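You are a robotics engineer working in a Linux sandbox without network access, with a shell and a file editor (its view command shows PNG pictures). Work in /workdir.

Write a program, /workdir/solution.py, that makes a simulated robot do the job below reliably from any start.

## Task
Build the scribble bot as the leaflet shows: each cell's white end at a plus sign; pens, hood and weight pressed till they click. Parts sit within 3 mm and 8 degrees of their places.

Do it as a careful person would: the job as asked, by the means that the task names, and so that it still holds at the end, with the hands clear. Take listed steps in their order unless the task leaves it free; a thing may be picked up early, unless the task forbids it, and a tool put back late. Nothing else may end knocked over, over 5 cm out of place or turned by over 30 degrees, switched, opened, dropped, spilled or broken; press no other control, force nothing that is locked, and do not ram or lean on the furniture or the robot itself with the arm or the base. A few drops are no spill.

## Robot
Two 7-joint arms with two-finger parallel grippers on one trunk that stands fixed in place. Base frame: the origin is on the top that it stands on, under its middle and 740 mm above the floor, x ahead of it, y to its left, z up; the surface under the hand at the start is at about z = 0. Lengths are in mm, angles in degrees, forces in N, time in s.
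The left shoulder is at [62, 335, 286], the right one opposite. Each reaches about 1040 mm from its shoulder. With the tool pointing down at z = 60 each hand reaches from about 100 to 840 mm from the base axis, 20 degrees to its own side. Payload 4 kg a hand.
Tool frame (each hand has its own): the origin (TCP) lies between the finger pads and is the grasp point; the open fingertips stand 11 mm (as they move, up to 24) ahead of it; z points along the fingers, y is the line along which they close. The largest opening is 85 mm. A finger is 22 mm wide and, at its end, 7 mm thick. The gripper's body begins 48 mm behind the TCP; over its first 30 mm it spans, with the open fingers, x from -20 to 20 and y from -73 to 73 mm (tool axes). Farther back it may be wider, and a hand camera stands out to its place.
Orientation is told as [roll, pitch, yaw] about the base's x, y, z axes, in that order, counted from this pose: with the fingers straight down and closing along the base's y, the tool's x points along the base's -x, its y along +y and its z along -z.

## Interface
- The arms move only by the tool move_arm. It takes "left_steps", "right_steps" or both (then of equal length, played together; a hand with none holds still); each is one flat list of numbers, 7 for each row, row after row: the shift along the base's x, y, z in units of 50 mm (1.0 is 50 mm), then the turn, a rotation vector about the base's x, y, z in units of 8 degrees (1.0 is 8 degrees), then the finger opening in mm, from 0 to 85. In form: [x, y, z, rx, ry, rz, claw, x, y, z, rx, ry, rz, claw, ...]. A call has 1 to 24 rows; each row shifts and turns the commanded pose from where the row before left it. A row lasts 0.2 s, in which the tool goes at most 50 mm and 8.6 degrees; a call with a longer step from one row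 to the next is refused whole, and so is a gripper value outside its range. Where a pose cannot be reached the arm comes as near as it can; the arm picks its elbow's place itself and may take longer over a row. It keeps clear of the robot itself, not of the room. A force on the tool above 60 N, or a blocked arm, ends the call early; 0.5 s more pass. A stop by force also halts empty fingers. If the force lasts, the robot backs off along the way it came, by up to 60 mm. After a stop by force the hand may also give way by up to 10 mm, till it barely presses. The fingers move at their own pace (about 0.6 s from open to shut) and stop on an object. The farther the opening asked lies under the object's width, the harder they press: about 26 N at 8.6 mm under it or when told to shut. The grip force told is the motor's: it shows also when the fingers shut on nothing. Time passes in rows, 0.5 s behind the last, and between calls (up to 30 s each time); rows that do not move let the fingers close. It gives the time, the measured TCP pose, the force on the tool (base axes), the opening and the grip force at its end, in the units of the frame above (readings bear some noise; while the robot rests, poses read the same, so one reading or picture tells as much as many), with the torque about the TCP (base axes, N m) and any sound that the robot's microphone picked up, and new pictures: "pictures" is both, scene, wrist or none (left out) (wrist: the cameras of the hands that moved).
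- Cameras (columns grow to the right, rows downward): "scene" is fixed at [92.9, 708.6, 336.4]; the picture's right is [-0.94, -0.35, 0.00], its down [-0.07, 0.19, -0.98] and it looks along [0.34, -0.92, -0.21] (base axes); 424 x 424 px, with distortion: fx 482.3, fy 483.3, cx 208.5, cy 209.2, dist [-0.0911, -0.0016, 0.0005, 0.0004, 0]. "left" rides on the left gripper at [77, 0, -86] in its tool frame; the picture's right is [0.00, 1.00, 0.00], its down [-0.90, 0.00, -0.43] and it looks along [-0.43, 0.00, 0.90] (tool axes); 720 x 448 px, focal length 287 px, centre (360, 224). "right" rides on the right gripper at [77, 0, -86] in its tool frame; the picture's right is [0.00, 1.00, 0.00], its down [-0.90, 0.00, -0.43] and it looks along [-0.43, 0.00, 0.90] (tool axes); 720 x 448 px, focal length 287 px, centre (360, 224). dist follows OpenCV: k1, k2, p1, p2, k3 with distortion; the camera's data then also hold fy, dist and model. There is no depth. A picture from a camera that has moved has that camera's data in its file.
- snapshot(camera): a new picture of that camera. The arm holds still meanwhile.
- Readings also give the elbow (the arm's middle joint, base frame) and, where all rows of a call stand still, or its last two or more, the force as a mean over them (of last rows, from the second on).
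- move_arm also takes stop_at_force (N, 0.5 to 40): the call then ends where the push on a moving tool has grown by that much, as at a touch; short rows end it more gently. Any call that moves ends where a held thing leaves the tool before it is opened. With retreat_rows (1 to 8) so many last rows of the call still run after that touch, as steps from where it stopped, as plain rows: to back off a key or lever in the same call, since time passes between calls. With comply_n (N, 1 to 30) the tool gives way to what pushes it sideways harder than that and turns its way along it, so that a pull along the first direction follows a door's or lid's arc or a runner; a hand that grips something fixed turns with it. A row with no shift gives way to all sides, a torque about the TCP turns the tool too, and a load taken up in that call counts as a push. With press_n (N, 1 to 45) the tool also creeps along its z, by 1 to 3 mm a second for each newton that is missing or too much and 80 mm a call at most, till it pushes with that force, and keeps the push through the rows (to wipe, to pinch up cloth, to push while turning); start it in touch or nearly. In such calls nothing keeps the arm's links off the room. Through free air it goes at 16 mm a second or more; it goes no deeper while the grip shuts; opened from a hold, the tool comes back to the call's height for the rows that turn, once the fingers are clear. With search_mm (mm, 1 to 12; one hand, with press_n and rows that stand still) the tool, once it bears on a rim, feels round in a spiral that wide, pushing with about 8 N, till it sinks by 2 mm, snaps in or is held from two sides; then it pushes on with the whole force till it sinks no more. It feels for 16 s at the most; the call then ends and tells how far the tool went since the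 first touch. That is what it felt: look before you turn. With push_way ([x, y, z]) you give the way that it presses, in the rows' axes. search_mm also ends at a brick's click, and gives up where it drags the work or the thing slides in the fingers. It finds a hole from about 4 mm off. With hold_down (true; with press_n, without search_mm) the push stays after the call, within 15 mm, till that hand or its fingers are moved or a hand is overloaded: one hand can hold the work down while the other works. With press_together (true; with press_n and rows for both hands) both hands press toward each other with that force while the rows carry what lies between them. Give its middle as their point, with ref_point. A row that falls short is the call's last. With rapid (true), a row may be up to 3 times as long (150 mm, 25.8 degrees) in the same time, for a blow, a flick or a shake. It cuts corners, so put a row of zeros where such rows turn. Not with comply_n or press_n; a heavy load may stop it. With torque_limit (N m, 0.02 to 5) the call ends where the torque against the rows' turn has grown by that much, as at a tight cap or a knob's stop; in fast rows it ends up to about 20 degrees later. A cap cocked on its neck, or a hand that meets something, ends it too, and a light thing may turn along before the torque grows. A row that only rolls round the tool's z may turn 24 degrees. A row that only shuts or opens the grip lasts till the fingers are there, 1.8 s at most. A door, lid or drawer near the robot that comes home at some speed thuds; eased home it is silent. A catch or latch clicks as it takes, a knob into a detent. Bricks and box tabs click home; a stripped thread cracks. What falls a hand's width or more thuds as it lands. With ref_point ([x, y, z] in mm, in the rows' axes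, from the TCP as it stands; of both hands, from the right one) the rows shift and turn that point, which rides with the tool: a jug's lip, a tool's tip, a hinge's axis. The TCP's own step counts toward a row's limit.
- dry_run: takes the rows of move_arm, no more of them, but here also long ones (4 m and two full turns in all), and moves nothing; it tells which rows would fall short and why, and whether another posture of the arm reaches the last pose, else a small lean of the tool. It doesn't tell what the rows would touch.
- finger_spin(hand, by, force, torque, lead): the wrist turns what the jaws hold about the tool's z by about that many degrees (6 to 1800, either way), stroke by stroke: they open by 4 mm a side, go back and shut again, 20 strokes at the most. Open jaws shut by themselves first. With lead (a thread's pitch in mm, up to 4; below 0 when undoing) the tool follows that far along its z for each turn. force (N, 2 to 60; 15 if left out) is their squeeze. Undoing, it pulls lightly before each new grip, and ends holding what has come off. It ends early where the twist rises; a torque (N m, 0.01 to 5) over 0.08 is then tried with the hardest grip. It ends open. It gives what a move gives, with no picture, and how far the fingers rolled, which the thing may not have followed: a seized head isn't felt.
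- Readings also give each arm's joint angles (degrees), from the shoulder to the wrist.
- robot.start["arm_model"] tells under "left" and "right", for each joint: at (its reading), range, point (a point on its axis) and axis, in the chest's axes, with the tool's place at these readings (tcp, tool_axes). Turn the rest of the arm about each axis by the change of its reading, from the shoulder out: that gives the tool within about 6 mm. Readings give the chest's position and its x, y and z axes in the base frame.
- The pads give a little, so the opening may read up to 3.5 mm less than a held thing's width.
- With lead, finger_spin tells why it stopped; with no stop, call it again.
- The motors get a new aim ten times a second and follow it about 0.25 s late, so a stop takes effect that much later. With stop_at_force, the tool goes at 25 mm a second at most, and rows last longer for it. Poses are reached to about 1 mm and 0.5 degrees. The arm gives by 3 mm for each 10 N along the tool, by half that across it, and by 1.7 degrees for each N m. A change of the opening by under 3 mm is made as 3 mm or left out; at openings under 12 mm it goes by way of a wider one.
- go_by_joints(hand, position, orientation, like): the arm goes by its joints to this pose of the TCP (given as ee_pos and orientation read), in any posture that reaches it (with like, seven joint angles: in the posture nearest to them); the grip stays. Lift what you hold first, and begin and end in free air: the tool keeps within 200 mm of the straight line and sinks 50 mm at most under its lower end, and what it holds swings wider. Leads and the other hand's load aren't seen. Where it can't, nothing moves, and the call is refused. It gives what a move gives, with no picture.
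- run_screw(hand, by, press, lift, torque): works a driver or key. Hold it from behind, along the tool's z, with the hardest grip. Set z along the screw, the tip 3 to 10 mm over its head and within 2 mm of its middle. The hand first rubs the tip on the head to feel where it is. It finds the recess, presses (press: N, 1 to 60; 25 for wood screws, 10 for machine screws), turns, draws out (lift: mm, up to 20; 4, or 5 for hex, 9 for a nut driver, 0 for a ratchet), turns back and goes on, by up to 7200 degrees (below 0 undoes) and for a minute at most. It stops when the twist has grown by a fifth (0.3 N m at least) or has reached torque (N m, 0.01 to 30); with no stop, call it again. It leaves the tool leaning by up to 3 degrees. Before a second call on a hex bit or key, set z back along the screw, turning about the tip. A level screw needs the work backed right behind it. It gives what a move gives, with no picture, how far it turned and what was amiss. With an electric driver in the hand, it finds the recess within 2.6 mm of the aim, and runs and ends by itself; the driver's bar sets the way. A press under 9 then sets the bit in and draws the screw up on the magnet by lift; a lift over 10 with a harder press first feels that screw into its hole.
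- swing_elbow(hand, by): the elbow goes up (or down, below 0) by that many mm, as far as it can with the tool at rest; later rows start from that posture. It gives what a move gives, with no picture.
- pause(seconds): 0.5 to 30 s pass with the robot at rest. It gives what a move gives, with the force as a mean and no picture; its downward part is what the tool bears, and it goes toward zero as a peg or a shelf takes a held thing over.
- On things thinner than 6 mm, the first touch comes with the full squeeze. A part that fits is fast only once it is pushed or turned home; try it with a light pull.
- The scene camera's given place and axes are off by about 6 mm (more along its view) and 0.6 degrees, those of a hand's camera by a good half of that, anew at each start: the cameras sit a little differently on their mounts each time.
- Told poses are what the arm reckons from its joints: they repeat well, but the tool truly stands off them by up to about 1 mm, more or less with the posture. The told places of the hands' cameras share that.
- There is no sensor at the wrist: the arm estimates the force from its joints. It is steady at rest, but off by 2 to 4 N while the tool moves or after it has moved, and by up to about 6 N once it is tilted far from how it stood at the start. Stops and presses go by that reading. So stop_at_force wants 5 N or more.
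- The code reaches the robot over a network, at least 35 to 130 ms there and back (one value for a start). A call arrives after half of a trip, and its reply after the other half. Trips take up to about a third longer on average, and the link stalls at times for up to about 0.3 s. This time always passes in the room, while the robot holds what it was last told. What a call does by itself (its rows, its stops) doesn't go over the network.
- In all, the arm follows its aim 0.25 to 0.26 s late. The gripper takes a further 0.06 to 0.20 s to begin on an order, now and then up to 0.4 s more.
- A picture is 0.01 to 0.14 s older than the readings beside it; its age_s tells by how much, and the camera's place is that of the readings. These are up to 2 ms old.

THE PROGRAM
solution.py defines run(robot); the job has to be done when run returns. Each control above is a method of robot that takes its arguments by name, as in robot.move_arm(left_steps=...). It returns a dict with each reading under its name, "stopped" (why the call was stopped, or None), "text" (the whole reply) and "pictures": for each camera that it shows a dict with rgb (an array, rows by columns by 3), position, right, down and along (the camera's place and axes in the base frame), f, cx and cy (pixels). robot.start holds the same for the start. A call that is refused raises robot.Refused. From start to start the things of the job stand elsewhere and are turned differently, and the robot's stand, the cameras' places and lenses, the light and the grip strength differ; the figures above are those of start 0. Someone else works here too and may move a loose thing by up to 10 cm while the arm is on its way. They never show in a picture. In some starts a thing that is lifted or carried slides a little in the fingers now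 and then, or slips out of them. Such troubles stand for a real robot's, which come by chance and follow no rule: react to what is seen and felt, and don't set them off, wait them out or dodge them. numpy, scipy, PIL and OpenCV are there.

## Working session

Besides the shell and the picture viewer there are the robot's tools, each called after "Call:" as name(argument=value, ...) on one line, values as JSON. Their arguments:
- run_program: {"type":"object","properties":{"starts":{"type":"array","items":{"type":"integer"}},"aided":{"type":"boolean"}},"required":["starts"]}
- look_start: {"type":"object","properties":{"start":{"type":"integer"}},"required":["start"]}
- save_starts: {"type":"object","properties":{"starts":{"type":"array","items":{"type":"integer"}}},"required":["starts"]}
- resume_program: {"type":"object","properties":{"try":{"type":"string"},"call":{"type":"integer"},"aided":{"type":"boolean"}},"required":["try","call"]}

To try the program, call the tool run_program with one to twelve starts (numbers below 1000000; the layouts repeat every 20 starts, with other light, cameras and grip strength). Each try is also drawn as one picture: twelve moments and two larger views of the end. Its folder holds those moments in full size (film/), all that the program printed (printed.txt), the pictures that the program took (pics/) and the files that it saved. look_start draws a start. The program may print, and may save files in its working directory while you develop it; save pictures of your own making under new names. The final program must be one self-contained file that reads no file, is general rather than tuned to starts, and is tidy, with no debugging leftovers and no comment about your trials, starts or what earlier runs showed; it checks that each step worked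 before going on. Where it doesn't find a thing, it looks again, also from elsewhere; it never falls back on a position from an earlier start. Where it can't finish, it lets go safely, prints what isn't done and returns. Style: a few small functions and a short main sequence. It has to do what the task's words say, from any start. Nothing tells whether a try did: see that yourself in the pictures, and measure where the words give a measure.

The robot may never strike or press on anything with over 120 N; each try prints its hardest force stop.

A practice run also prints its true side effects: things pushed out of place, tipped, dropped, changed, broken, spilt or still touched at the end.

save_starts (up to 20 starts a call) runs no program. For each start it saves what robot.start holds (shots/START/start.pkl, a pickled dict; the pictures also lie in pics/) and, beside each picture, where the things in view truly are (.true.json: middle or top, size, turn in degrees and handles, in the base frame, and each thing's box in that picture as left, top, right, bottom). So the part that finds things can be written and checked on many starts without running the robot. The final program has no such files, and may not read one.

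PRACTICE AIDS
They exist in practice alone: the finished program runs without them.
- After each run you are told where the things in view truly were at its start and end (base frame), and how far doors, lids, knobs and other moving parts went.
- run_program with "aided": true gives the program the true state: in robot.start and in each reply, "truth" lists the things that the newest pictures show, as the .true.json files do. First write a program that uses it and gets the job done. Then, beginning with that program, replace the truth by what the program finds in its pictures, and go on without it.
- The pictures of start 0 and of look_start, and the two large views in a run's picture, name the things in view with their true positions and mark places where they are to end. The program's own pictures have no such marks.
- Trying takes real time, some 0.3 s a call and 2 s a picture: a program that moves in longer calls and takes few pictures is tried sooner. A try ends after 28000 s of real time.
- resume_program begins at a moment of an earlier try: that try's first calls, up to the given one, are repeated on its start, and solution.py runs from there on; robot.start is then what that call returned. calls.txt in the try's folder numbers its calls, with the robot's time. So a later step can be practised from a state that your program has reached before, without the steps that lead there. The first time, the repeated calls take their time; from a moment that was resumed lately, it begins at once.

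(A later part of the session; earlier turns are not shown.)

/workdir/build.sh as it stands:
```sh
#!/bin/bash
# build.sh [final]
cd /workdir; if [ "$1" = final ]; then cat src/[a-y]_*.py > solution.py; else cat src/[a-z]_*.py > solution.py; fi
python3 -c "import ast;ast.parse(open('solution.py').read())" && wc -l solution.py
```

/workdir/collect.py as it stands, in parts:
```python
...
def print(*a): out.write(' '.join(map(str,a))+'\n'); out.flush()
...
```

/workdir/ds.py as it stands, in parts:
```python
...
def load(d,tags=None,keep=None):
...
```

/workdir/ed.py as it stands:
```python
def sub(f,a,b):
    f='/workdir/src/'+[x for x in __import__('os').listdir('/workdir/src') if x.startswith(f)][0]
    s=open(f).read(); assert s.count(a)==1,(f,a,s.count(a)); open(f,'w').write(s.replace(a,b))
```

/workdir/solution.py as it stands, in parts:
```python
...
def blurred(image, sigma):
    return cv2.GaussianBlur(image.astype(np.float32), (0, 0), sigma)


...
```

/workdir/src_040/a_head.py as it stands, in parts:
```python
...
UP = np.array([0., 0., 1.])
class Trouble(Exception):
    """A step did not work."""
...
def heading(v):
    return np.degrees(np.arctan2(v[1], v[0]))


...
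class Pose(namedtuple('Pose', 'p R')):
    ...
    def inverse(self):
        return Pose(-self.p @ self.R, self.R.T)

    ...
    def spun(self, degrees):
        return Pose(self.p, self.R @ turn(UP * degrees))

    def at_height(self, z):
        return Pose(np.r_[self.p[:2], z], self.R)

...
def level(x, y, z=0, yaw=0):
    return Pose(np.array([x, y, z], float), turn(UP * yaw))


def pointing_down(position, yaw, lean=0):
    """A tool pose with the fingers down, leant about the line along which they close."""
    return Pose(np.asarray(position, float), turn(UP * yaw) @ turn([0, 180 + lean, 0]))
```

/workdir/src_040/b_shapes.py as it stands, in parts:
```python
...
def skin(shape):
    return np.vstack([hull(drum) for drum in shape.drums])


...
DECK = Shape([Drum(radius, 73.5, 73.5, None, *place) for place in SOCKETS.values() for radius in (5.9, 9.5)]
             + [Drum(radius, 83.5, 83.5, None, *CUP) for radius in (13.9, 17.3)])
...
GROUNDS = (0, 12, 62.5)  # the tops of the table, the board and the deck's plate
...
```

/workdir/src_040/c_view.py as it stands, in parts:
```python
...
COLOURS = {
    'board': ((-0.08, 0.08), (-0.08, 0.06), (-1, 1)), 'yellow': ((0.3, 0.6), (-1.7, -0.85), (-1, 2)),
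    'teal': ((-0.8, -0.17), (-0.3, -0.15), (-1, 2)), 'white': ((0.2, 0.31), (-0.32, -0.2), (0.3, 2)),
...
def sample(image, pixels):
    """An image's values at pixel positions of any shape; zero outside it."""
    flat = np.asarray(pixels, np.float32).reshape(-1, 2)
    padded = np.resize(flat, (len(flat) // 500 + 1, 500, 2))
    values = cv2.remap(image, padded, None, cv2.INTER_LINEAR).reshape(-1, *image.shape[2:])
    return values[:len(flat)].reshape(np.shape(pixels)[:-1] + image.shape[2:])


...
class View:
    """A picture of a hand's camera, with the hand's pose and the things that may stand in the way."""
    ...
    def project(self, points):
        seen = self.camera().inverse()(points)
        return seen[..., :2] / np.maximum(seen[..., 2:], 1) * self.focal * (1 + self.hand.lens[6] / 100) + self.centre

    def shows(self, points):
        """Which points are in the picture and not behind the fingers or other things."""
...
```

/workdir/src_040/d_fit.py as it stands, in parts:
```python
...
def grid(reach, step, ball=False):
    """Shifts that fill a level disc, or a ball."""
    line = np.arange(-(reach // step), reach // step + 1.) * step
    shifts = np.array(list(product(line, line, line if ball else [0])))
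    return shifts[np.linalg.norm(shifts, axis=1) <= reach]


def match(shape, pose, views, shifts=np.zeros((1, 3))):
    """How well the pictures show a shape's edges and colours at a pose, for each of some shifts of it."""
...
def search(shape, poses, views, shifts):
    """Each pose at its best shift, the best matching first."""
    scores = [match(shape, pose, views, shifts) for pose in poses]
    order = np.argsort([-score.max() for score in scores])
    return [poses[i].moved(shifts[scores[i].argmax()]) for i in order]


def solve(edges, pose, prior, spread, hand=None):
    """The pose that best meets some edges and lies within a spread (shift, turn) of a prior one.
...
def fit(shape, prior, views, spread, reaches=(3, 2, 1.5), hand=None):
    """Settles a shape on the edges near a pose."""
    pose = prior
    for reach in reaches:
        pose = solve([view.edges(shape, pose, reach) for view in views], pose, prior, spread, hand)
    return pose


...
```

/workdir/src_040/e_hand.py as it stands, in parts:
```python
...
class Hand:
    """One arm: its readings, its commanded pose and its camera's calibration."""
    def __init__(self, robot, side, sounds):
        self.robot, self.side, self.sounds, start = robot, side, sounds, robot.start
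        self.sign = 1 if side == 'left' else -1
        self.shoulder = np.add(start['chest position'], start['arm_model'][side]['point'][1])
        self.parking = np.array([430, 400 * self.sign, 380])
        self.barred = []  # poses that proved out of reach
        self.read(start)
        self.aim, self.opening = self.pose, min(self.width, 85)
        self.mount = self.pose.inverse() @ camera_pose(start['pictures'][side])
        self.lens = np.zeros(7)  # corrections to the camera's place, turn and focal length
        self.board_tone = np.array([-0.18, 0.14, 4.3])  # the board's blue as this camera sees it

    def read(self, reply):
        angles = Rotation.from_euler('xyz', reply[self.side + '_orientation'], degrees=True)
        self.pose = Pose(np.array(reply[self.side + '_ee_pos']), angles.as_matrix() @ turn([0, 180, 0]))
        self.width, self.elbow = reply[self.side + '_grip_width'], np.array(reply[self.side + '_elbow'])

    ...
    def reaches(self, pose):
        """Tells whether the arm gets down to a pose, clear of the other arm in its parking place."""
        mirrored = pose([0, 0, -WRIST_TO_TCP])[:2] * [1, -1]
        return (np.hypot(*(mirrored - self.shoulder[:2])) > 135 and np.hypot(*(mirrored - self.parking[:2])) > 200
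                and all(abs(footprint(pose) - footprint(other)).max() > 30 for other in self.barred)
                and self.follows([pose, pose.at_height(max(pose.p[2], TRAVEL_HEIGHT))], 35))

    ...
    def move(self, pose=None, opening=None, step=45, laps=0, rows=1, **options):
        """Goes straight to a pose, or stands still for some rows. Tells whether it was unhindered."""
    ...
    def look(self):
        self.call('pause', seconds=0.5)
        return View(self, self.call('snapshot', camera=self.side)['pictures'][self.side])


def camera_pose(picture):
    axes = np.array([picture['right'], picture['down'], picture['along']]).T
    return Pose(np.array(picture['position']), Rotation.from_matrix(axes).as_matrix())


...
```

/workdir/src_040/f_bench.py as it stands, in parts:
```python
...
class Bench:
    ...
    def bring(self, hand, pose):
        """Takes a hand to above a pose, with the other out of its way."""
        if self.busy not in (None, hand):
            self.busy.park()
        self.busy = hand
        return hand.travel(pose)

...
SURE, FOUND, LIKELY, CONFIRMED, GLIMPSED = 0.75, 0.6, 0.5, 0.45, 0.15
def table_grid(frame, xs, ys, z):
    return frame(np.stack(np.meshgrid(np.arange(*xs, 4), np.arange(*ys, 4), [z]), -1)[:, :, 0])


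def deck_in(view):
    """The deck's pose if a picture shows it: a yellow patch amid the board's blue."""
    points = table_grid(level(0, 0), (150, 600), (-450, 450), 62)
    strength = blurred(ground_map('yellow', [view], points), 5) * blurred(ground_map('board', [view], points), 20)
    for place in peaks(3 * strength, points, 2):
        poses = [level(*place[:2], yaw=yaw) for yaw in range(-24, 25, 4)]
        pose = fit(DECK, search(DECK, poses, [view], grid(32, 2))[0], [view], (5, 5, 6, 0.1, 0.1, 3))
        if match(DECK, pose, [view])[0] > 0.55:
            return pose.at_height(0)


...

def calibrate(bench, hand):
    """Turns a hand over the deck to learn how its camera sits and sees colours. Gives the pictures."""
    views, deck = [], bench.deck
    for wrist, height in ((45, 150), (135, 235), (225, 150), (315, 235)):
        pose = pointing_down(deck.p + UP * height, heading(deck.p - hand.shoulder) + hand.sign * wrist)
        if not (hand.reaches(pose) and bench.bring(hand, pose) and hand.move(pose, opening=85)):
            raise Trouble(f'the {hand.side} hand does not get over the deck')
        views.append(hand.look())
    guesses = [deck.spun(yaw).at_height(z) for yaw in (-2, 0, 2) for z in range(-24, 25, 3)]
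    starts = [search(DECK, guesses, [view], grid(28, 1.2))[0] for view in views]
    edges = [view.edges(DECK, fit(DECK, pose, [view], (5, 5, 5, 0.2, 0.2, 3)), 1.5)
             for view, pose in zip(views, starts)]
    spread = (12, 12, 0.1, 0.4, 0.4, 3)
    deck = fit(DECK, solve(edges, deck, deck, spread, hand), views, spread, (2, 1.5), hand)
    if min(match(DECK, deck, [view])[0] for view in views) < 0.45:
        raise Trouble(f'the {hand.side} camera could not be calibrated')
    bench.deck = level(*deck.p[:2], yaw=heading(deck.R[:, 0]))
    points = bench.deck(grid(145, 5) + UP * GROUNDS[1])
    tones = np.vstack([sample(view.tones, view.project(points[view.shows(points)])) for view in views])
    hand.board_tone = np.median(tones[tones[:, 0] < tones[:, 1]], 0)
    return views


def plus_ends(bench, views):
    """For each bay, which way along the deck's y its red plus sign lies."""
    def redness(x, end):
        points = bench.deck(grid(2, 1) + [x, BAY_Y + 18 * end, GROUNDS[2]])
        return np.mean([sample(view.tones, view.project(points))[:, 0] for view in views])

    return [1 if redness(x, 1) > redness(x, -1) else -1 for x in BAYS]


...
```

```bash
cd /workdir && grep -n "yellow" src/*.py && python3 - <<'E'
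from ed import sub
sub('f','''def deck_in(view):
    """The deck's pose if a picture shows it: a yellow patch amid the board's blue."""
    points = table_grid(level(0, 0), (150, 600), (-450, 450), 62)
''','''def learn_tone(hand, views, points):
    """Notes how a hand's camera sees the board, which is the bluest wide area among some points."""
    tones = np.vstack([sample(view.tones, view.project(points[view.shows(points)])) for view in views])
    if len(tones):
        blueness = tones[:, 1] - tones[:, 0]
        hand.board_tone = np.median(tones[blueness > np.percentile(blueness, 85) - 0.3], 0)


def deck_in(view):
    """The deck's pose if a picture shows most of it: a yellow patch amid the board's blue."""
    points = table_grid(level(0, 0), (150, 600), (-450, 450), 62)
    learn_tone(view.hand, [view], points.reshape(-1, 3))
''')
sub('f','''        if match(DECK, pose, [view])[0] > 0.55:
''','''        if match(DECK, pose, [view])[0] > 0.55 and view.shows(pose(skin(DECK))).mean() > 0.7:
''')
s=open('src/f_bench.py').read()
a=s.index('def calibrate('); b=s.index('def plus_ends(')
s=s[:a]+'''def circle_deck(bench, hand, start):
    """Pictures of the deck from four sides and two heights, as far as a hand gets there."""
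    views, centre = [], bench.deck.p
    for k, height in enumerate((150, 235, 150, 235)):
        pose = pointing_down(centre + UP * height, heading(centre - hand.shoulder) + hand.sign * (start + 90 * k))
        if hand.reaches(pose) and bench.bring(hand, pose) and hand.move(pose, opening=85):
            views.append(hand.look())
    return views


def fit_lens(hand, views, deck):
    """Adjusts a camera's calibration till its pictures agree on the deck. Gives the deck's pose if they do."""
    guesses = [deck.spun(yaw).at_height(z) for yaw in (-2, 0, 2) for z in range(-24, 25, 3)]
    starts = [search(DECK, guesses, [view], grid(28, 1.2))[0] for view in views]
    edges = [view.edges(DECK, fit(DECK, pose, [view], (5, 5, 5, 0.2, 0.2, 3)), 1.5)
             for view, pose in zip(views, starts)]
    spread = (12, 12, 0.1, 0.4, 0.4, 3)
    deck = fit(DECK, solve(edges, deck, deck, spread, hand), views, spread, (2, 1.5), hand)
    if min(match(DECK, deck, [view])[0] for view in views) > CONFIRMED:
        return level(*deck.p[:2], yaw=heading(deck.R[:, 0]))


def calibrate(bench, hand):
    """Turns a hand over the deck to learn how its camera sits and sees colours. Gives the pictures."""
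    for start in (45, 60, 30):
        views = circle_deck(bench, hand, start)
        deck = len(views) > 2 and fit_lens(hand, views, bench.deck)
        if deck:
            bench.deck = deck
            learn_tone(hand, views, deck(grid(145, 5) + UP * GROUNDS[1]))
            return views
        hand.lens = np.zeros(7)
        bench.deck = next(filter(None, map(deck_in, views)), bench.deck)
    raise Trouble(f'the {hand.side} camera could not be calibrated')


'''+s[b:]
open('src/f_bench.py','w').write(s)
sub('e',"self.board_tone = np.array([-0.18, 0.14, 4.3])  # the board's blue as this camera sees it","self.board_tone = np.zeros(3)  # the board's blue as this camera sees it")
sub('c',"'yellow': ((0.3, 0.6), (-1.7, -0.85), (-1, 2)),","'yellow': ((0.3, 0.6), (-2, -0.75), (-1.5, 2)),")
E
cat > t63.py <<'E'
from ds import *
import json
from multiprocessing import Pool
cv2.setNumThreads(1)
def centre(n):
    T=[t for c in ('scene','left','right') for t in (lambda j:j if isinstance(j,list) else j['things'])(json.load(open(f'shots/{n}/pics/000_{c}.true.json')))]
    return np.array([t for t in T if 'board' in t['name']][0]['centre'])*[1,1,0]
def one(n):
    st=pickle.load(open(f'shots/{n}/start.pkl','rb')); rob=types.SimpleNamespace(start=st); out=[]; c=centre(n)
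    for s in ('left','right'):
        h=Hand(rob,s,[]); view=View(h,st['pictures'][s]); d=deck_in(view); sh=view.shows(skin(DECK)+c).mean()
        out.append((n,s,round(sh,2),d and round(np.linalg.norm(d.p-c)),d and round(heading(d.R[:,0]),1)))
    return out
def cal(d):
    n=int(d.split('start')[1]); st=pickle.load(open('shots/505/start.pkl','rb')); rob=types.SimpleNamespace(start=st); c=centre(n%20); out=[]
    for s in ('left','right'):
        hand=Hand(rob,s,[]); views=[]
        for f in sorted(glob.glob(f'{d}/pics/*_{s}.json'))[1:6]:
            pic=json.load(open(f)); pic['rgb']=cv2.imread(f[:-4]+'png')[...,::-1]
            hand.pose=camera_pose(pic)@hand.mount.inverse()
            if np.linalg.norm((hand.pose.p-c)[:2])<30 and hand.pose.p[2]<240: views.append(View(hand,pic))
        views=views[:4]
        if len(views)<4: continue
        D=list(map(deck_in,views)); deck=fit_lens(hand,views,next(filter(None,D)))
        P=deck(grid(145,5)+UP*12); learn_tone(hand,views,P)
        t=np.vstack([sample(v.tones,v.project(P[v.shows(P)])) for v in views]); old=np.median(t[t[:,0]<t[:,1]],0)
        out.append(f'{n} {s} found {sum(map(bool,D))}/4 err {deck.p-c} minmatch {min(match(DECK,deck,[v])[0] for v in views):.2f} tone {hand.board_tone} new-old {np.round(hand.board_tone-old,3).tolist()}')
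    return '\n'.join(out)
if __name__=='__main__':
    with Pool(2) as p:
        R=[r for o in p.map(one,list(range(20))+[505]+list(range(600,660))) for r in o]
        print('missed',[r for r in R if r[2]>.7 and r[3] is None]); print('bad',[r for r in R if r[3] is not None and (r[3]>10 or abs(r[4])>1)])
        print('fallback',[a[0] for a,b in zip(R[::2],R[1::2]) if a[3] is None and b[3] is None])
        for r in p.imap(cal,sorted(glob.glob('runs/040_*'))): print(r)
E
time python3 t63.py
```

```text
src/c_view.py:5:    'board': ((-0.08, 0.08), (-0.08, 0.06), (-1, 1)), 'yellow': ((0.3, 0.6), (-1.7, -0.85), (-1, 2)),
src/f_bench.py:112:    """The deck's pose if a picture shows it: a yellow patch amid the board's blue."""
src/f_bench.py:114:    strength = blurred(ground_map('yellow', [view], points), 5) * blurred(ground_map('board', [view], points), 20)
missed []
bad [(1, 'left', np.float64(1.0), 12, np.float64(-0.1)), (659, 'right', np.float64(0.82), 6, np.float64(1.6))]
fallback [17, 626, 636, 646, 656]
500 left found 4/4 err [0.5  0.21 0.  ] minmatch 0.75 tone [-0.1   0.1   4.38] new-old [0.0, -0.0, -0.0010000000474974513]
500 right found 4/4 err [-0.59 -0.26  0.  ] minmatch 0.75 tone [-0.12  0.11  4.41] new-old [0.0, -0.0, -0.0]
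501 left found 4/4 err [-1.12  0.75  0.  ] minmatch 0.75 tone [-0.16  0.09  4.27] new-old [0.0, -0.0, -0.0]
501 right found 4/4 err [-0.33 -0.32  0.  ] minmatch 0.75 tone [-0.15  0.09  4.47] new-old [0.0, -0.0, -0.0]
502 left found 4/4 err [0.39 0.88 0.  ] minmatch 0.75 tone [-0.18  0.14  4.37] new-old [-0.0, 0.0, 0.0010000000474974513]
502 right found 4/4 err [-0.11 -0.75  0.  ] minmatch 0.73 tone [-0.17  0.14  4.24] new-old [-0.0, 0.0, 0.0]
503 left found 4/4 err [-0.5  -0.87  0.  ] minmatch 0.74 tone [-0.17  0.16  4.29] new-old [-0.0, 0.0, 0.0010000000474974513]
503 right found 4/4 err [0.01 0.88 0.  ] minmatch 0.75 tone [-0.19  0.14  4.25] new-old [-0.0, 0.0, 0.0010000000474974513]
504 left found 4/4 err [-0.9  -1.15  0.  ] minmatch 0.73 tone [-0.2   0.11  4.34] new-old [-0.0, 0.0, 0.0]
504 right found 4/4 err [0.1  0.23 0.  ] minmatch 0.75 tone [-0.13  0.08  4.32] new-old [0.0, -0.0, -0.0]
505 left found 4/4 err [-0.32  0.82  0.  ] minmatch 0.75 tone [-0.15  0.11  4.02] new-old [0.0, -0.0, -0.0]
506 left found 4/4 err [-0.9   0.04  0.  ] minmatch 0.74 tone [-0.14  0.06  4.24] new-old [0.0010000000474974513, -0.0, -0.0020000000949949026]
506 right found 4/4 err [ 0.34 -0.43  0.  ] minmatch 0.74 tone [-0.21  0.12  4.08] new-old [-0.0010000000474974513, 0.0, 0.0010000000474974513]
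507 left found 4/4 err [ 0.74 -0.82  0.  ] minmatch 0.72 tone [-0.17  0.09  4.27] new-old [-0.0, 0.0, 0.0]
507 right found 4/4 err [0.05 0.12 0.  ] minmatch 0.72 tone [-0.16  0.11  4.26] new-old [-0.0, 0.0, 0.0]
508 left found 4/4 err [-0.31  0.51  0.  ] minmatch 0.71 tone [-0.18  0.11  4.28] new-old [-0.0, 0.0, 0.0]
508 right found 4/4 err [-0.28 -1.47  0.  ] minmatch 0.76 tone [-0.2   0.14  4.31] new-old [-0.0, 0.0, 0.0010000000474974513]
509 left found 4/4 err [-0.09 -1.28  0.  ] minmatch 0.72 tone [-0.11  0.06  4.23] new-old [0.0, -0.0, -0.0010000000474974513]
509 right found 4/4 err [-0.54 -0.87  0.  ] minmatch 0.72 tone [-0.15  0.1   4.18] new-old [0.0, -0.0, -0.0]
517 left found 4/4 err [ 0.62 -0.06  0.  ] minmatch 0.75 tone [-0.1   0.07  4.13] new-old [0.0010000000474974513, -0.0010000000474974513, 0.0010000000474974513]
517 right found 4/4 err [-0.03 -0.21  0.  ] minmatch 0.72 tone [-0.16  0.11  4.24] new-old [-0.0, 0.0, 0.0]
531 left found 4/4 err [0.65 0.75 0.  ] minmatch 0.73 tone [-0.17  0.11  4.31] new-old [-0.0, 0.0, 0.0]
531 right found 4/4 err [-0.39 -0.49  0.  ] minmatch 0.74 tone [-0.2   0.13  4.23] new-old [-0.0, 0.0, 0.0]
real	1m22.049s
user	2m40.227s
sys	0m2.075s
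```

```bash
cd /workdir && ./build.sh final && cp solution.py solution_041.py && rm -rf src_041 && cp -r src src_041 && awk 'length>120' solution.py | wc -l && cat > t64.py <<'E'
from ds import *
R=[]
for n in range(600,660):
    st=pickle.load(open(f'shots/{n}/start.pkl','rb')); rob=types.SimpleNamespace(start=st)
    for k,s in enumerate(('left','right')):
        h=Hand(rob,s,[]); v=View(h,st['pictures'][s]); learn_tone(h,[v],table_grid(level(0, 0), (150, 600), (-450, 450), 62).reshape(-1,3))
        g=st['pictures'][s]['rgb'].astype('f4').mean(2)
        a=np.hypot(*np.gradient(blurred(g,.3))); b=np.hypot(*np.gradient(blurred(g,2)))
        m=b>np.percentile(b,99); sharp=np.percentile(a[m],90)/np.percentile(b[m],90)
        R.append([n,k,h.board_tone[0],h.board_tone[1],h.board_tone[2],v.faint*10,sharp,(st['pictures'][s]['rgb']>250).any(2).mean(),np.median(g)])
R=np.array(R)
for i,name in enumerate('r b bright faint sharp clip med'.split(),2):
    o=np.argsort(R[:,i]); f=lambda I:' '.join(f'{int(R[j,0])}{"lr"[int(R[j,1])]}:{R[j,i]:.2f}' for j in I)
    print(name,f(o[:5]),'| med %.2f |'%np.median(R[:,i]),f(o[-5:]))
E
python3 t64.py
```

```text
1306 solution.py
0
r 610l:-0.30 651r:-0.27 609r:-0.26 609l:-0.26 611l:-0.25 | med -0.19 | 658r:-0.12 635r:-0.11 642r:-0.10 636r:-0.00 607r:0.01
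b 607r:0.02 636r:0.03 642r:0.06 647l:0.07 635r:0.08 | med 0.13 | 603l:0.19 608l:0.19 609l:0.19 651r:0.19 608r:0.20
bright 626r:3.90 658l:3.94 626l:3.99 608l:3.99 656r:4.02 | med 4.31 | 603l:4.56 639l:4.58 652r:4.59 624r:4.61 607l:4.70
faint 620r:0.40 655r:0.43 615l:0.43 614l:0.45 603l:0.46 | med 0.53 | 656r:0.72 653r:0.73 637r:0.73 644r:0.74 608r:0.74
sharp 608r:2.06 604l:2.07 629l:2.07 658r:2.07 615l:2.08 | med 2.94 | 612r:4.09 610r:4.09 603l:4.13 613l:4.14 630l:4.35
clip 600l:0.00 600r:0.00 601l:0.00 605r:0.00 606l:0.00 | med 0.00 | 611l:0.02 602l:0.02 639l:0.02 624r:0.03 607l:0.19
med 647r:65.00 658r:67.67 651r:68.00 656r:68.33 608r:69.00 | med 94.33 | 654l:120.00 614l:126.00 603l:133.00 615l:136.00 607l:155.33
```

Call:
run_program(starts=[607,636,608,626,656,610,651,658,644,603,642,615])

```text
start 607: the program ran to its end; ended at 1317 s after 733 calls; force stops 0; side effects: none; picture: runs/045_start607/film.png
truly, at the start (base frame, mm): round cell middle [240.0, 317.0, 19.0], turned 131.0 degrees; round cell middle [212.0, 240.0, 19.0], turned -162.0 degrees; shaker motor middle [464.0, -144.0, 41.0], turned 37.0 degrees; red felt pen middle [385.0, 315.0, 57.0], turned -90.0 degrees; blue felt pen middle [385.0, 260.0, 57.0], turned -90.0 degrees; green felt pen middle [385.0, 205.0, 57.0], turned -90.0 degrees; motor hood middle [145.0, -145.0, 20.0], turned -90.0 degrees; wobble weight middle [270.0, -239.0, 18.0], turned -117.0 degrees; bot deck middle [330.0, 43.0, 71.0], turned -90.0 degrees; bot leaflet middle [607.0, 30.0, 133.0], turned -90.0 degrees; blue project board middle [330.0, 50.0, 31.0], turned -90.0 degrees
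truly, at the end (base frame, mm): round cell middle [315.0, 82.0, 69.0], turned -90.0 degrees; round cell middle [347.0, 82.0, 69.0], turned 90.0 degrees; red felt pen middle [282.0, 98.0, 59.0], turned -60.0 degrees; blue felt pen middle [378.0, 98.0, 59.0], turned -60.0 degrees; green felt pen middle [330.0, -12.0, 59.0], turned -153.0 degrees; motor hood middle [330.0, 28.0, 93.0], turned -84.0 degrees; wobble weight middle [330.0, 19.0, 118.0], turned -90.0 degrees; bot deck middle [330.0, 43.0, 71.0], turned -90.0 degrees; blue project board middle [330.0, 50.0, 31.0], turned -90.0 degrees; blue club t-shirt middle [620.0, -362.0, 37.0], its own corners (two of the hem, then the upper outer ends) [[632.0, -429.0, 2.0], [602.0, -385.0, 2.0], [611.0, -252.0, 1.0], [683.0, -376.0, 5.0]], the middle of its top edge [627.0, -325.0, 56.0], 17% lying open; bot leaflet middle [607.0, 30.0, 133.0], turned -90.0 degrees
The scribble bot is built.

start 636: the program ran to its end; ended at 1198 s after 677 calls; force stops 0; side effects: none; picture: runs/045_start636/film.png
truly, at the start (base frame, mm): round cell middle [225.0, 305.0, 19.0], turned -90.0 degrees; round cell middle [162.0, 289.0, 19.0], turned -125.0 degrees; shaker motor middle [269.0, 162.0, 41.0], turned 77.0 degrees; red felt pen middle [335.0, 315.0, 57.0], turned -90.0 degrees; blue felt pen middle [335.0, 260.0, 57.0], turned -90.0 degrees; green felt pen middle [335.0, 205.0, 57.0], turned -90.0 degrees; motor hood middle [364.0, -286.0, 23.0], turned -52.0 degrees; wobble weight middle [195.0, 28.0, 18.0], turned 120.0 degrees; green club t-shirt middle [569.0, 460.0, 35.0], its own corners (two of the hem, then the upper outer ends) [[488.0, 465.0, 2.0], [564.0, 483.0, 1.0],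 [585.0, 362.0, 1.0], [508.0, 533.0, 3.0]], the middle of its top edge [660.0, 408.0, 2.0], 17% lying open; bot leaflet middle [555.0, 84.0, 133.0], turned -93.0 degrees; bot deck middle [280.0, 43.0, 71.0], turned -90.0 degrees; blue project board middle [280.0, 50.0, 31.0], turned -90.0 degrees
truly, at the end (base frame, mm): round cell middle [264.0, 82.0, 69.0], turned -90.0 degrees; round cell middle [296.0, 82.0, 69.0], turned 90.0 degrees; red felt pen middle [232.0, 98.0, 59.0], turned 28.0 degrees; blue felt pen middle [328.0, 98.0, 59.0], turned 78.0 degrees; green felt pen middle [280.0, -12.0, 59.0], turned 90.0 degrees; motor hood middle [280.0, 28.0, 93.0], turned -89.0 degrees; wobble weight middle [280.0, 20.0, 118.0], turned -89.0 degrees; bot deck middle [280.0, 43.0, 71.0], turned -90.0 degrees; blue club t-shirt middle [570.0, -362.0, 37.0], its own corners (two of the hem, then the upper outer ends) [[582.0, -429.0, 2.0], [552.0, -385.0, 2.0], [561.0, -252.0, 1.0], [633.0, -376.0, 5.0]], the middle of its top edge [577.0, -325.0, 56.0], 17% lying open; blue project board middle [280.0, 50.0, 31.0], turned -90.0 degrees; bot leaflet middle [555.0, 84.0, 133.0], turned -93.0 degrees
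The scribble bot is built.

start 608: the program ran to its end; ended at 1023 s after 611 calls; force stops 0; side effects: none; picture: runs/045_start608/film.png
truly, at the start (base frame, mm): round cell middle [207.0, 240.0, 19.0], turned -14.0 degrees; round cell middle [219.0, 169.0, 19.0], turned 12.0 degrees; shaker motor middle [315.0, -198.0, 41.0], turned -46.0 degrees; red felt pen middle [385.0, 265.0, 57.0], turned -90.0 degrees; blue felt pen middle [385.0, 210.0, 57.0], turned -90.0 degrees; green felt pen middle [385.0, 155.0, 57.0], turned -90.0 degrees; motor hood middle [296.0, -287.0, 29.0], turned -79.0 degrees; wobble weight middle [217.0, -172.0, 18.0], turned -29.0 degrees; bot deck middle [330.0, -7.0, 71.0], turned -90.0 degrees; bot leaflet middle [608.0, 12.0, 133.0], turned -91.0 degrees; blue project board middle [330.0, 0.0, 31.0], turned -90.0 degrees; blue club t-shirt middle [620.0, -412.0, 37.0], its own corners (two of the hem, then the upper outer ends) [[632.0, -479.0, 2.0], [602.0, -435.0, 2.0], [611.0, -302.0, 1.0], [684.0, -426.0, 5.0]], the middle of its top edge [627.0, -375.0, 56.0], 17% lying open
truly, at the end (base frame, mm): round cell middle [346.0, 33.0, 69.0], turned 89.0 degrees; round cell middle [314.0, 33.0, 69.0], turned -91.0 degrees; shaker motor middle [330.0, -22.0, 91.0], turned 116.0 degrees; red felt pen middle [282.0, 49.0, 59.0], turned -47.0 degrees; blue felt pen middle [378.0, 48.0, 59.0], turned -120.0 degrees; green felt pen middle [329.0, -62.0, 59.0], turned 166.0 degrees; motor hood middle [330.0, -22.0, 93.0], turned 131.0 degrees; wobble weight middle [330.0, -31.0, 118.0], turned -91.0 degrees; bot deck middle [330.0, -7.0, 71.0], turned -91.0 degrees; blue project board middle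 [330.0, 0.0, 31.0], turned -90.0 degrees; blue club t-shirt middle [620.0, -412.0, 37.0], its own corners (two of the hem, then the upper outer ends) [[632.0, -479.0, 2.0], [602.0, -435.0, 2.0], [611.0, -302.0, 1.0], [684.0, -426.0, 5.0]], the middle of its top edge [627.0, -375.0, 56.0], 17% lying open; bot leaflet middle [608.0, 12.0, 133.0], turned -91.0 degrees
The scribble bot is built.

start 626: the program ran to its end; ended at 1281 s after 716 calls; force stops 0; side effects: none; picture: runs/045_start626/film.png
truly, at the start (base frame, mm): round cell middle [225.0, 305.0, 19.0], turned -90.0 degrees; round cell middle [202.0, 231.0, 19.0], turned -79.0 degrees; shaker motor middle [281.0, 166.0, 41.0], turned -22.0 degrees; red felt pen middle [335.0, 315.0, 57.0], turned -90.0 degrees; blue felt pen middle [335.0, 260.0, 57.0], turned -90.0 degrees; green felt pen middle [335.0, 205.0, 57.0], turned -90.0 degrees; motor hood middle [200.0, 42.0, 29.0], turned -129.0 degrees; wobble weight middle [310.0, -183.0, 18.0], turned 131.0 degrees; bot leaflet middle [562.0, 133.0, 133.0], turned -90.0 degrees; bot deck middle [280.0, 43.0, 71.0], turned -90.0 degrees; blue project board middle [280.0, 50.0, 31.0], turned -90.0 degrees; green club t-shirt middle [569.0, 460.0, 35.0], its own corners (two of the hem, then the upper outer ends) [[488.0, 465.0, 2.0], [564.0, 483.0, 1.0], [585.0, 362.0, 1.0], [508.0, 533.0, 3.0]], the middle of its top edge [660.0, 408.0, 2.0], 17% lying open
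truly, at the end (base frame, mm): round cell middle [297.0, 82.0, 69.0], turned 90.0 degrees; round cell middle [264.0, 82.0, 69.0], turned -90.0 degrees; shaker motor middle [280.0, 28.0, 91.0], turned 148.0 degrees; red felt pen middle [232.0, 98.0, 59.0], turned -78.0 degrees; blue felt pen middle [328.0, 98.0, 59.0], turned -17.0 degrees; green felt pen middle [280.0, -12.0, 59.0], turned 105.0 degrees; motor hood middle [280.0, 28.0, 93.0], turned 179.0 degrees; wobble weight middle [280.0, 19.0, 118.0], turned -89.0 degrees; bot deck middle [280.0, 43.0, 71.0], turned -90.0 degrees; green club t-shirt middle [569.0, 460.0, 35.0], its own corners (two of the hem, then the upper outer ends) [[488.0, 465.0, 2.0], [564.0, 483.0, 1.0], [585.0, 362.0, 1.0], [508.0, 533.0, 3.0]], the middle of its top edge [660.0, 408.0, 2.0], 17% lying open; blue project board middle [280.0, 50.0, 31.0], turned -90.0 degrees; bot leaflet middle [562.0, 133.0, 133.0], turned -90.0 degrees
The scribble bot is built.

start 656: the program ran to its end; ended at 1223 s after 681 calls; force stops 0; side effects: none; picture: runs/045_start656/film.png
truly, at the start (base frame, mm): round cell middle [225.0, 305.0, 19.0], turned -90.0 degrees; round cell middle [162.0, 289.0, 19.0], turned -125.0 degrees; shaker motor middle [269.0, 162.0, 41.0], turned 77.0 degrees; red felt pen middle [335.0, 315.0, 57.0], turned -90.0 degrees; blue felt pen middle [335.0, 260.0, 57.0], turned -90.0 degrees; green felt pen middle [335.0, 205.0, 57.0], turned -90.0 degrees; motor hood middle [364.0, -286.0, 23.0], turned -53.0 degrees; wobble weight middle [195.0, 28.0, 18.0], turned 120.0 degrees; green club t-shirt middle [569.0, 460.0, 35.0], its own corners (two of the hem, then the upper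 outer ends) [[488.0, 465.0, 2.0], [564.0, 483.0, 1.0], [585.0, 362.0, 1.0], [508.0, 533.0, 3.0]], the middle of its top edge [661.0, 408.0, 2.0], 17% lying open; bot leaflet middle [555.0, 83.0, 133.0], turned -93.0 degrees; bot deck middle [280.0, 43.0, 71.0], turned -90.0 degrees; blue project board middle [280.0, 50.0, 31.0], turned -90.0 degrees; blue club t-shirt middle [570.0, -362.0, 37.0], its own corners (two of the hem, then the upper outer ends) [[582.0, -430.0, 2.0], [552.0, -385.0, 2.0], [560.0, -252.0, 1.0], [633.0, -376.0, 5.0]], the middle of its top edge [577.0, -325.0, 56.0], 17% lying open
truly, at the end (base frame, mm): round cell middle [265.0, 82.0, 69.0], turned -90.0 degrees; round cell middle [297.0, 82.0, 69.0], turned 90.0 degrees; shaker motor middle [280.0, 27.0, 91.0], turned -73.0 degrees; red felt pen middle [232.0, 98.0, 59.0], turned -114.0 degrees; blue felt pen middle [328.0, 98.0, 59.0], turned -149.0 degrees; green felt pen middle [280.0, -12.0, 59.0], turned 136.0 degrees; motor hood middle [280.0, 28.0, 93.0], turned -105.0 degrees; wobble weight middle [281.0, 18.0, 118.0], turned -89.0 degrees; bot deck middle [280.0, 43.0, 71.0], turned -90.0 degrees; blue club t-shirt middle [570.0, -362.0, 37.0], its own corners (two of the hem, then the upper outer ends) [[582.0, -430.0, 2.0], [552.0, -385.0, 2.0], [560.0, -252.0, 1.0], [633.0, -376.0, 5.0]], the middle of its top edge [577.0, -325.0, 56.0], 17% lying open; blue project board middle [280.0, 50.0, 31.0], turned -90.0 degrees; bot leaflet middle [555.0, 83.0, 133.0], turned -93.0 degrees
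The scribble bot is built.

start 610: the program ran to its end; ended at 1292 s after 737 calls; force stops 0; side effects: none; picture: runs/045_start610/film.png
truly, at the start (base frame, mm): round cell middle [421.0, 275.0, 19.0], turned 104.0 degrees; round cell middle [257.0, 187.0, 19.0], turned 47.0 degrees; shaker motor middle [427.0, -116.0, 41.0], turned 76.0 degrees; red felt pen middle [385.0, 265.0, 57.0], turned -90.0 degrees; blue felt pen middle [385.0, 210.0, 57.0], turned -90.0 degrees; green felt pen middle [385.0, 155.0, 57.0], turned -90.0 degrees; motor hood middle [339.0, -273.0, 29.0], turned -99.0 degrees; wobble weight middle [164.0, -160.0, 7.0], turned 105.0 degrees; bot deck middle [330.0, -7.0, 71.0], turned -90.0 degrees; bot leaflet middle [604.0, 45.0, 133.0], turned -89.0 degrees; blue project board middle [330.0, 0.0, 31.0], turned -90.0 degrees; blue club t-shirt middle [620.0, -412.0, 37.0], its own corners (two of the hem, then the upper outer ends) [[632.0, -480.0, 2.0], [602.0, -435.0, 2.0], [610.0, -302.0, 1.0], [683.0, -426.0, 5.0]], the middle of its top edge [627.0, -375.0, 56.0], 17% lying open
truly, at the end (base frame, mm): round cell middle [315.0, 31.0, 69.0], turned -90.0 degrees; round cell middle [347.0, 31.0, 69.0], turned 90.0 degrees; red felt pen middle [282.0, 47.0, 59.0], turned -18.0 degrees; blue felt pen middle [378.0, 48.0, 59.0], turned 100.0 degrees; green felt pen middle [331.0, -62.0, 59.0], turned 60.0 degrees; motor hood middle [331.0, -22.0, 93.0], turned 96.0 degrees; wobble weight middle [331.0, -32.0, 118.0], turned -90.0 degrees; bot deck middle [330.0, -7.0, 71.0], turned -90.0 degrees; blue project board middle [330.0, 0.0, 31.0], turned -90.0 degrees; green club t-shirt middle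 [619.0, 410.0, 35.0], its own corners (two of the hem, then the upper outer ends) [[538.0, 415.0, 2.0], [614.0, 433.0, 1.0], [635.0, 312.0, 1.0], [558.0, 483.0, 3.0]], the middle of its top edge [711.0, 358.0, 2.0], 17% lying open; bot leaflet middle [604.0, 45.0, 133.0], turned -89.0 degrees
The scribble bot is built.

start 651: the program ran to its end; ended at 1258 s after 682 calls; force stops 0; side effects: none; picture: runs/045_start651/film.png
truly, at the start (base frame, mm): round cell middle [229.0, 169.0, 19.0], turned 39.0 degrees; round cell middle [202.0, 68.0, 19.0], turned 58.0 degrees; shaker motor middle [511.0, -176.0, 14.0], turned 101.0 degrees; red felt pen middle [385.0, 265.0, 57.0], turned -90.0 degrees; blue felt pen middle [385.0, 210.0, 57.0], turned -90.0 degrees; green felt pen middle [385.0, 155.0, 57.0], turned -90.0 degrees; motor hood middle [213.0, -31.0, 29.0], turned 133.0 degrees; wobble weight middle [457.0, -253.0, 18.0], turned -32.0 degrees; bot deck middle [330.0, -7.0, 71.0], turned -90.0 degrees; bot leaflet middle [607.0, 61.0, 133.0], turned -87.0 degrees; blue project board middle [330.0, 0.0, 31.0], turned -90.0 degrees; green club t-shirt middle [619.0, 410.0, 35.0], its own corners (two of the hem, then the upper outer ends) [[538.0, 415.0, 2.0], [614.0, 433.0, 1.0], [635.0, 312.0, 1.0], [558.0, 483.0, 3.0]], the middle of its top edge [711.0, 358.0, 2.0], 17% lying open; blue club t-shirt middle [620.0, -412.0, 37.0], its own corners (two of the hem, then the upper outer ends) [[632.0, -480.0, 2.0], [602.0, -435.0, 2.0], [610.0, -302.0, 1.0], [683.0, -426.0, 5.0]], the middle of its top edge [627.0, -375.0, 56.0], 17% lying open
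truly, at the end (base frame, mm): round cell middle [346.0, 32.0, 69.0], turned 90.0 degrees; round cell middle [314.0, 32.0, 69.0], turned -90.0 degrees; shaker motor middle [330.0, -22.0, 91.0], turned -164.0 degrees; red felt pen middle [282.0, 49.0, 59.0], turned 70.0 degrees; blue felt pen middle [378.0, 48.0, 59.0], turned -1.0 degrees; green felt pen middle [329.0, -62.0, 59.0], turned 147.0 degrees; motor hood middle [329.0, -22.0, 93.0], turned -47.0 degrees; wobble weight middle [330.0, -31.0, 118.0], turned -90.0 degrees; bot deck middle [330.0, -7.0, 71.0], turned -91.0 degrees; blue project board middle [330.0, 0.0, 31.0], turned -90.0 degrees; green club t-shirt middle [619.0, 410.0, 35.0], its own corners (two of the hem, then the upper outer ends) [[538.0, 415.0, 2.0], [614.0, 433.0, 1.0], [635.0, 312.0, 1.0], [558.0, 483.0, 3.0]], the middle of its top edge [711.0, 358.0, 2.0], 17% lying open; bot leaflet middle [607.0, 61.0, 133.0], turned -87.0 degrees
The scribble bot is built.

start 658: the program ran to its end; ended at 1159 s after 663 calls; force stops 0; side effects: none; picture: runs/045_start658/film.png
truly, at the start (base frame, mm): round cell middle [204.0, 179.0, 19.0], turned -23.0 degrees; round cell middle [187.0, 108.0, 19.0], turned 31.0 degrees; shaker motor middle [445.0, 48.0, 41.0], turned 129.0 degrees; red felt pen middle [385.0, 265.0, 57.0], turned -90.0 degrees; blue felt pen middle [385.0, 210.0, 57.0], turned -90.0 degrees; green felt pen middle [385.0, 155.0, 57.0], turned -90.0 degrees; motor hood middle [381.0, -313.0, 29.0], turned -168.0 degrees; wobble weight middle [220.0, -225.0, 18.0], turned 83.0 degrees; bot leaflet middle [610.0, -70.0, 133.0], turned -89.0 degrees; bot deck middle [330.0, -7.0,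 71.0], turned -90.0 degrees; blue project board middle [330.0, 0.0, 31.0], turned -90.0 degrees; green club t-shirt middle [619.0, 410.0, 35.0], its own corners (two of the hem, then the upper outer ends) [[538.0, 415.0, 2.0], [614.0, 433.0, 1.0], [635.0, 312.0, 1.0], [558.0, 483.0, 3.0]], the middle of its top edge [710.0, 358.0, 2.0], 17% lying open; blue club t-shirt middle [620.0, -412.0, 37.0], its own corners (two of the hem, then the upper outer ends) [[632.0, -479.0, 2.0], [602.0, -435.0, 2.0], [611.0, -302.0, 1.0], [684.0, -426.0, 5.0]], the middle of its top edge [627.0, -375.0, 56.0], 17% lying open
truly, at the end (base frame, mm): round cell middle [347.0, 32.0, 69.0], turned 90.0 degrees; round cell middle [315.0, 31.0, 69.0], turned -90.0 degrees; shaker motor middle [331.0, -22.0, 91.0], turned -44.0 degrees; red felt pen middle [282.0, 48.0, 59.0], turned 61.0 degrees; blue felt pen middle [378.0, 48.0, 59.0], turned -103.0 degrees; green felt pen middle [330.0, -62.0, 59.0], turned 1.0 degrees; motor hood middle [330.0, -22.0, 93.0], turned 10.0 degrees; wobble weight middle [331.0, -32.0, 118.0], turned -90.0 degrees; bot deck middle [330.0, -7.0, 71.0], turned -90.0 degrees; blue project board middle [330.0, 0.0, 31.0], turned -90.0 degrees; blue club t-shirt middle [620.0, -412.0, 37.0], its own corners (two of the hem, then the upper outer ends) [[632.0, -479.0, 2.0], [602.0, -435.0, 2.0], [611.0, -302.0, 1.0], [684.0, -426.0, 5.0]], the middle of its top edge [627.0, -375.0, 56.0], 17% lying open; bot leaflet middle [610.0, -70.0, 133.0], turned -89.0 degrees
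The scribble bot is built.

start 644: the program ran to its end; ended at 1197 s after 647 calls; force stops 0; side effects: none; picture: runs/045_start644/film.png
truly, at the start (base frame, mm): round cell middle [275.0, 255.0, 19.0], turned -90.0 degrees; round cell middle [197.0, 237.0, 19.0], turned 118.0 degrees; shaker motor middle [349.0, -143.0, 41.0], turned -81.0 degrees; red felt pen middle [385.0, 265.0, 57.0], turned -90.0 degrees; blue felt pen middle [385.0, 210.0, 57.0], turned -90.0 degrees; green felt pen middle [385.0, 155.0, 57.0], turned -90.0 degrees; motor hood middle [291.0, -260.0, 29.0], turned 76.0 degrees; wobble weight middle [247.0, 27.0, 18.0], turned -94.0 degrees; bot deck middle [330.0, -7.0, 71.0], turned -90.0 degrees; bot leaflet middle [600.0, 0.0, 133.0], turned -90.0 degrees; blue project board middle [330.0, 0.0, 31.0], turned -90.0 degrees; green club t-shirt middle [619.0, 410.0, 35.0], its own corners (two of the hem, then the upper outer ends) [[538.0, 415.0, 2.0], [614.0, 433.0, 1.0], [635.0, 312.0, 1.0], [558.0, 483.0, 3.0]], the middle of its top edge [711.0, 358.0, 2.0], 17% lying open; blue club t-shirt middle [620.0, -412.0, 37.0], its own corners (two of the hem, then the upper outer ends) [[632.0, -480.0, 2.0], [602.0, -435.0, 2.0], [610.0, -302.0, 1.0], [683.0, -426.0, 5.0]], the middle of its top edge [627.0, -375.0, 56.0], 17% lying open
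truly, at the end (base frame, mm): round cell middle [346.0, 32.0, 69.0], turned 90.0 degrees; round cell middle [314.0, 32.0, 69.0], turned -90.0 degrees; red felt pen middle [282.0, 48.0, 59.0], turned 109.0 degrees; blue felt pen middle [378.0, 48.0, 59.0], turned 135.0 degrees; green felt pen middle [330.0, -62.0, 59.0], turned 25.0 degrees; motor hood middle [330.0, -22.0, 93.0], turned 173.0 degrees; wobble weight middle [330.0, -31.0, 118.0], turned -90.0 degrees; bot deck middle [330.0, -7.0, 71.0], turned -90.0 degrees; blue project board middle [330.0, 0.0, 31.0], turned -90.0 degrees; green club t-shirt middle [619.0, 410.0, 35.0], its own corners (two of the hem, then the upper outer ends) [[538.0, 415.0, 2.0], [614.0, 433.0, 1.0], [635.0, 312.0, 1.0], [558.0, 483.0, 3.0]], the middle of its top edge [711.0, 358.0, 2.0], 17% lying open; bot leaflet middle [600.0, 0.0, 133.0], turned -90.0 degrees
The scribble bot is built.

start 603: the program ran to its end; ended at 1206 s after 667 calls; force stops 0; side effects: none; picture: runs/045_start603/film.png
truly, at the start (base frame, mm): round cell middle [319.0, 324.0, 19.0], turned -116.0 degrees; round cell middle [257.0, 178.0, 19.0], turned -148.0 degrees; shaker motor middle [437.0, 59.0, 41.0], turned 121.0 degrees; red felt pen middle [385.0, 365.0, 57.0], turned -90.0 degrees; blue felt pen middle [385.0, 310.0, 57.0], turned -90.0 degrees; green felt pen middle [385.0, 255.0, 57.0], turned -90.0 degrees; motor hood middle [264.0, -4.0, 29.0], turned -169.0 degrees; wobble weight middle [292.0, -144.0, 18.0], turned 173.0 degrees; bot deck middle [330.0, 93.0, 71.0], turned -90.0 degrees; green club t-shirt middle [619.0, 510.0, 35.0], its own corners (two of the hem, then the upper outer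 ends) [[538.0, 515.0, 2.0], [614.0, 533.0, 1.0], [635.0, 412.0, 1.0], [558.0, 583.0, 3.0]], the middle of its top edge [711.0, 458.0, 2.0], 17% lying open; blue project board middle [330.0, 100.0, 31.0], turned -90.0 degrees; bot leaflet middle [602.0, 134.0, 133.0], turned -91.0 degrees
truly, at the end (base frame, mm): round cell middle [347.0, 131.0, 69.0], turned 91.0 degrees; round cell middle [315.0, 131.0, 69.0], turned -90.0 degrees; shaker motor middle [331.0, 77.0, 91.0], turned -20.0 degrees; red felt pen middle [282.0, 148.0, 59.0], turned 60.0 degrees; blue felt pen middle [378.0, 148.0, 59.0], turned 135.0 degrees; green felt pen middle [330.0, 38.0, 59.0], turned 165.0 degrees; motor hood middle [330.0, 78.0, 93.0], turned -4.0 degrees; wobble weight middle [331.0, 68.0, 118.0], turned -90.0 degrees; bot deck middle [330.0, 93.0, 71.0], turned -90.0 degrees; blue project board middle [330.0, 100.0, 31.0], turned -90.0 degrees; blue club t-shirt middle [620.0, -312.0, 37.0], its own corners (two of the hem, then the upper outer ends) [[632.0, -380.0, 2.0], [602.0, -335.0, 2.0], [610.0, -202.0, 1.0], [683.0, -326.0, 5.0]], the middle of its top edge [627.0, -275.0, 56.0], 17% lying open; bot leaflet middle [602.0, 134.0, 133.0], turned -91.0 degrees
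The scribble bot is built.

start 642: the program ran to its end; ended at 1174 s after 678 calls; force stops 0; side effects: none; picture: runs/045_start642/film.png
truly, at the start (base frame, mm): round cell middle [420.0, 232.0, 19.0], turned -75.0 degrees; round cell middle [231.0, 190.0, 19.0], turned 121.0 degrees; shaker motor middle [466.0, -119.0, 41.0], turned -151.0 degrees; red felt pen middle [385.0, 265.0, 57.0], turned -90.0 degrees; blue felt pen middle [385.0, 210.0, 57.0], turned -90.0 degrees; green felt pen middle [385.0, 155.0, 57.0], turned -90.0 degrees; motor hood middle [456.0, -267.0, 29.0], turned -68.0 degrees; wobble weight middle [204.0, -33.0, 18.0], turned 44.0 degrees; bot deck middle [330.0, -7.0, 71.0], turned -90.0 degrees; bot leaflet middle [607.0, -4.0, 133.0], turned -93.0 degrees; blue project board middle [330.0, 0.0, 31.0], turned -90.0 degrees; blue club t-shirt middle [620.0, -412.0, 37.0], its own corners (two of the hem, then the upper outer ends) [[632.0, -479.0, 2.0], [602.0, -435.0, 2.0], [611.0, -302.0, 1.0], [684.0, -426.0, 5.0]], the middle of its top edge [627.0, -375.0, 56.0], 17% lying open
truly, at the end (base frame, mm): round cell middle [314.0, 31.0, 69.0], turned -90.0 degrees; round cell middle [347.0, 32.0, 69.0], turned 91.0 degrees; shaker motor middle [331.0, -22.0, 91.0], turned -160.0 degrees; red felt pen middle [282.0, 48.0, 59.0], turned -88.0 degrees; blue felt pen middle [378.0, 48.0, 59.0], turned -118.0 degrees; green felt pen middle [331.0, -62.0, 59.0], turned -30.0 degrees; motor hood middle [331.0, -22.0, 93.0], turned -110.0 degrees; wobble weight middle [331.0, -32.0, 118.0], turned -89.0 degrees; bot deck middle [330.0, -7.0, 71.0], turned -90.0 degrees; blue project board middle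 [330.0, 0.0, 31.0], turned -90.0 degrees; blue club t-shirt middle [620.0, -412.0, 37.0], its own corners (two of the hem, then the upper outer ends) [[632.0, -479.0, 2.0], [602.0, -435.0, 2.0], [611.0, -302.0, 1.0], [684.0, -426.0, 5.0]], the middle of its top edge [627.0, -375.0, 56.0], 17% lying open; bot leaflet middle [607.0, -4.0, 133.0], turned -93.0 degrees
The hood slipped from the fingers.
The scribble bot is built.

start 615: the program ran to its end; ended at 1326 s after 778 calls; force stops 0; side effects: none; picture: runs/045_start615/film.png
truly, at the start (base frame, mm): round cell middle [92.0, 41.0, 7.0], turned -57.0 degrees; round cell middle [199.0, 4.0, 19.0], turned 57.0 degrees; shaker motor middle [309.0, -251.0, 41.0], turned 61.0 degrees; red felt pen middle [385.0, 165.0, 57.0], turned -90.0 degrees; blue felt pen middle [385.0, 110.0, 57.0], turned -90.0 degrees; green felt pen middle [385.0, 55.0, 57.0], turned -90.0 degrees; motor hood middle [441.0, -368.0, 29.0], turned 132.0 degrees; wobble weight middle [267.0, -356.0, 18.0], turned 55.0 degrees; bot leaflet middle [594.0, -49.0, 133.0], turned -90.0 degrees; bot deck middle [330.0, -107.0, 71.0], turned -90.0 degrees; green club t-shirt middle [619.0, 310.0, 35.0], its own corners (two of the hem, then the upper outer ends) [[538.0, 315.0, 2.0], [614.0, 333.0, 1.0], [635.0, 212.0, 1.0], [558.0, 383.0, 3.0]], the middle of its top edge [711.0, 258.0, 2.0], 17% lying open; blue project board middle [330.0, -100.0, 31.0], turned -90.0 degrees
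truly, at the end (base frame, mm): round cell middle [315.0, -69.0, 69.0], turned -90.0 degrees; round cell middle [347.0, -69.0, 69.0], turned 90.0 degrees; shaker motor middle [331.0, -123.0, 91.0], turned 58.0 degrees; red felt pen middle [282.0, -52.0, 59.0], turned 59.0 degrees; blue felt pen middle [378.0, -52.0, 59.0], turned -1.0 degrees; green felt pen middle [330.0, -162.0, 59.0], turned -148.0 degrees; motor hood middle [330.0, -122.0, 93.0], turned 122.0 degrees; wobble weight middle [331.0, -132.0, 118.0], turned -90.0 degrees; bot deck middle [330.0, -107.0, 71.0], turned -90.0 degrees; blue project board middle [330.0, -100.0, 31.0], turned -90.0 degrees; green club t-shirt middle [619.0, 310.0, 35.0], its own corners (two of the hem, then the upper outer ends) [[538.0, 315.0, 2.0], [614.0, 333.0, 1.0], [635.0, 212.0, 1.0], [558.0, 383.0, 3.0]], the middle of its top edge [711.0, 258.0, 2.0], 17% lying open; bot leaflet middle [594.0, -49.0, 133.0], turned -90.0 degrees
The weight slipped from the fingers.
The scribble bot is built.
```

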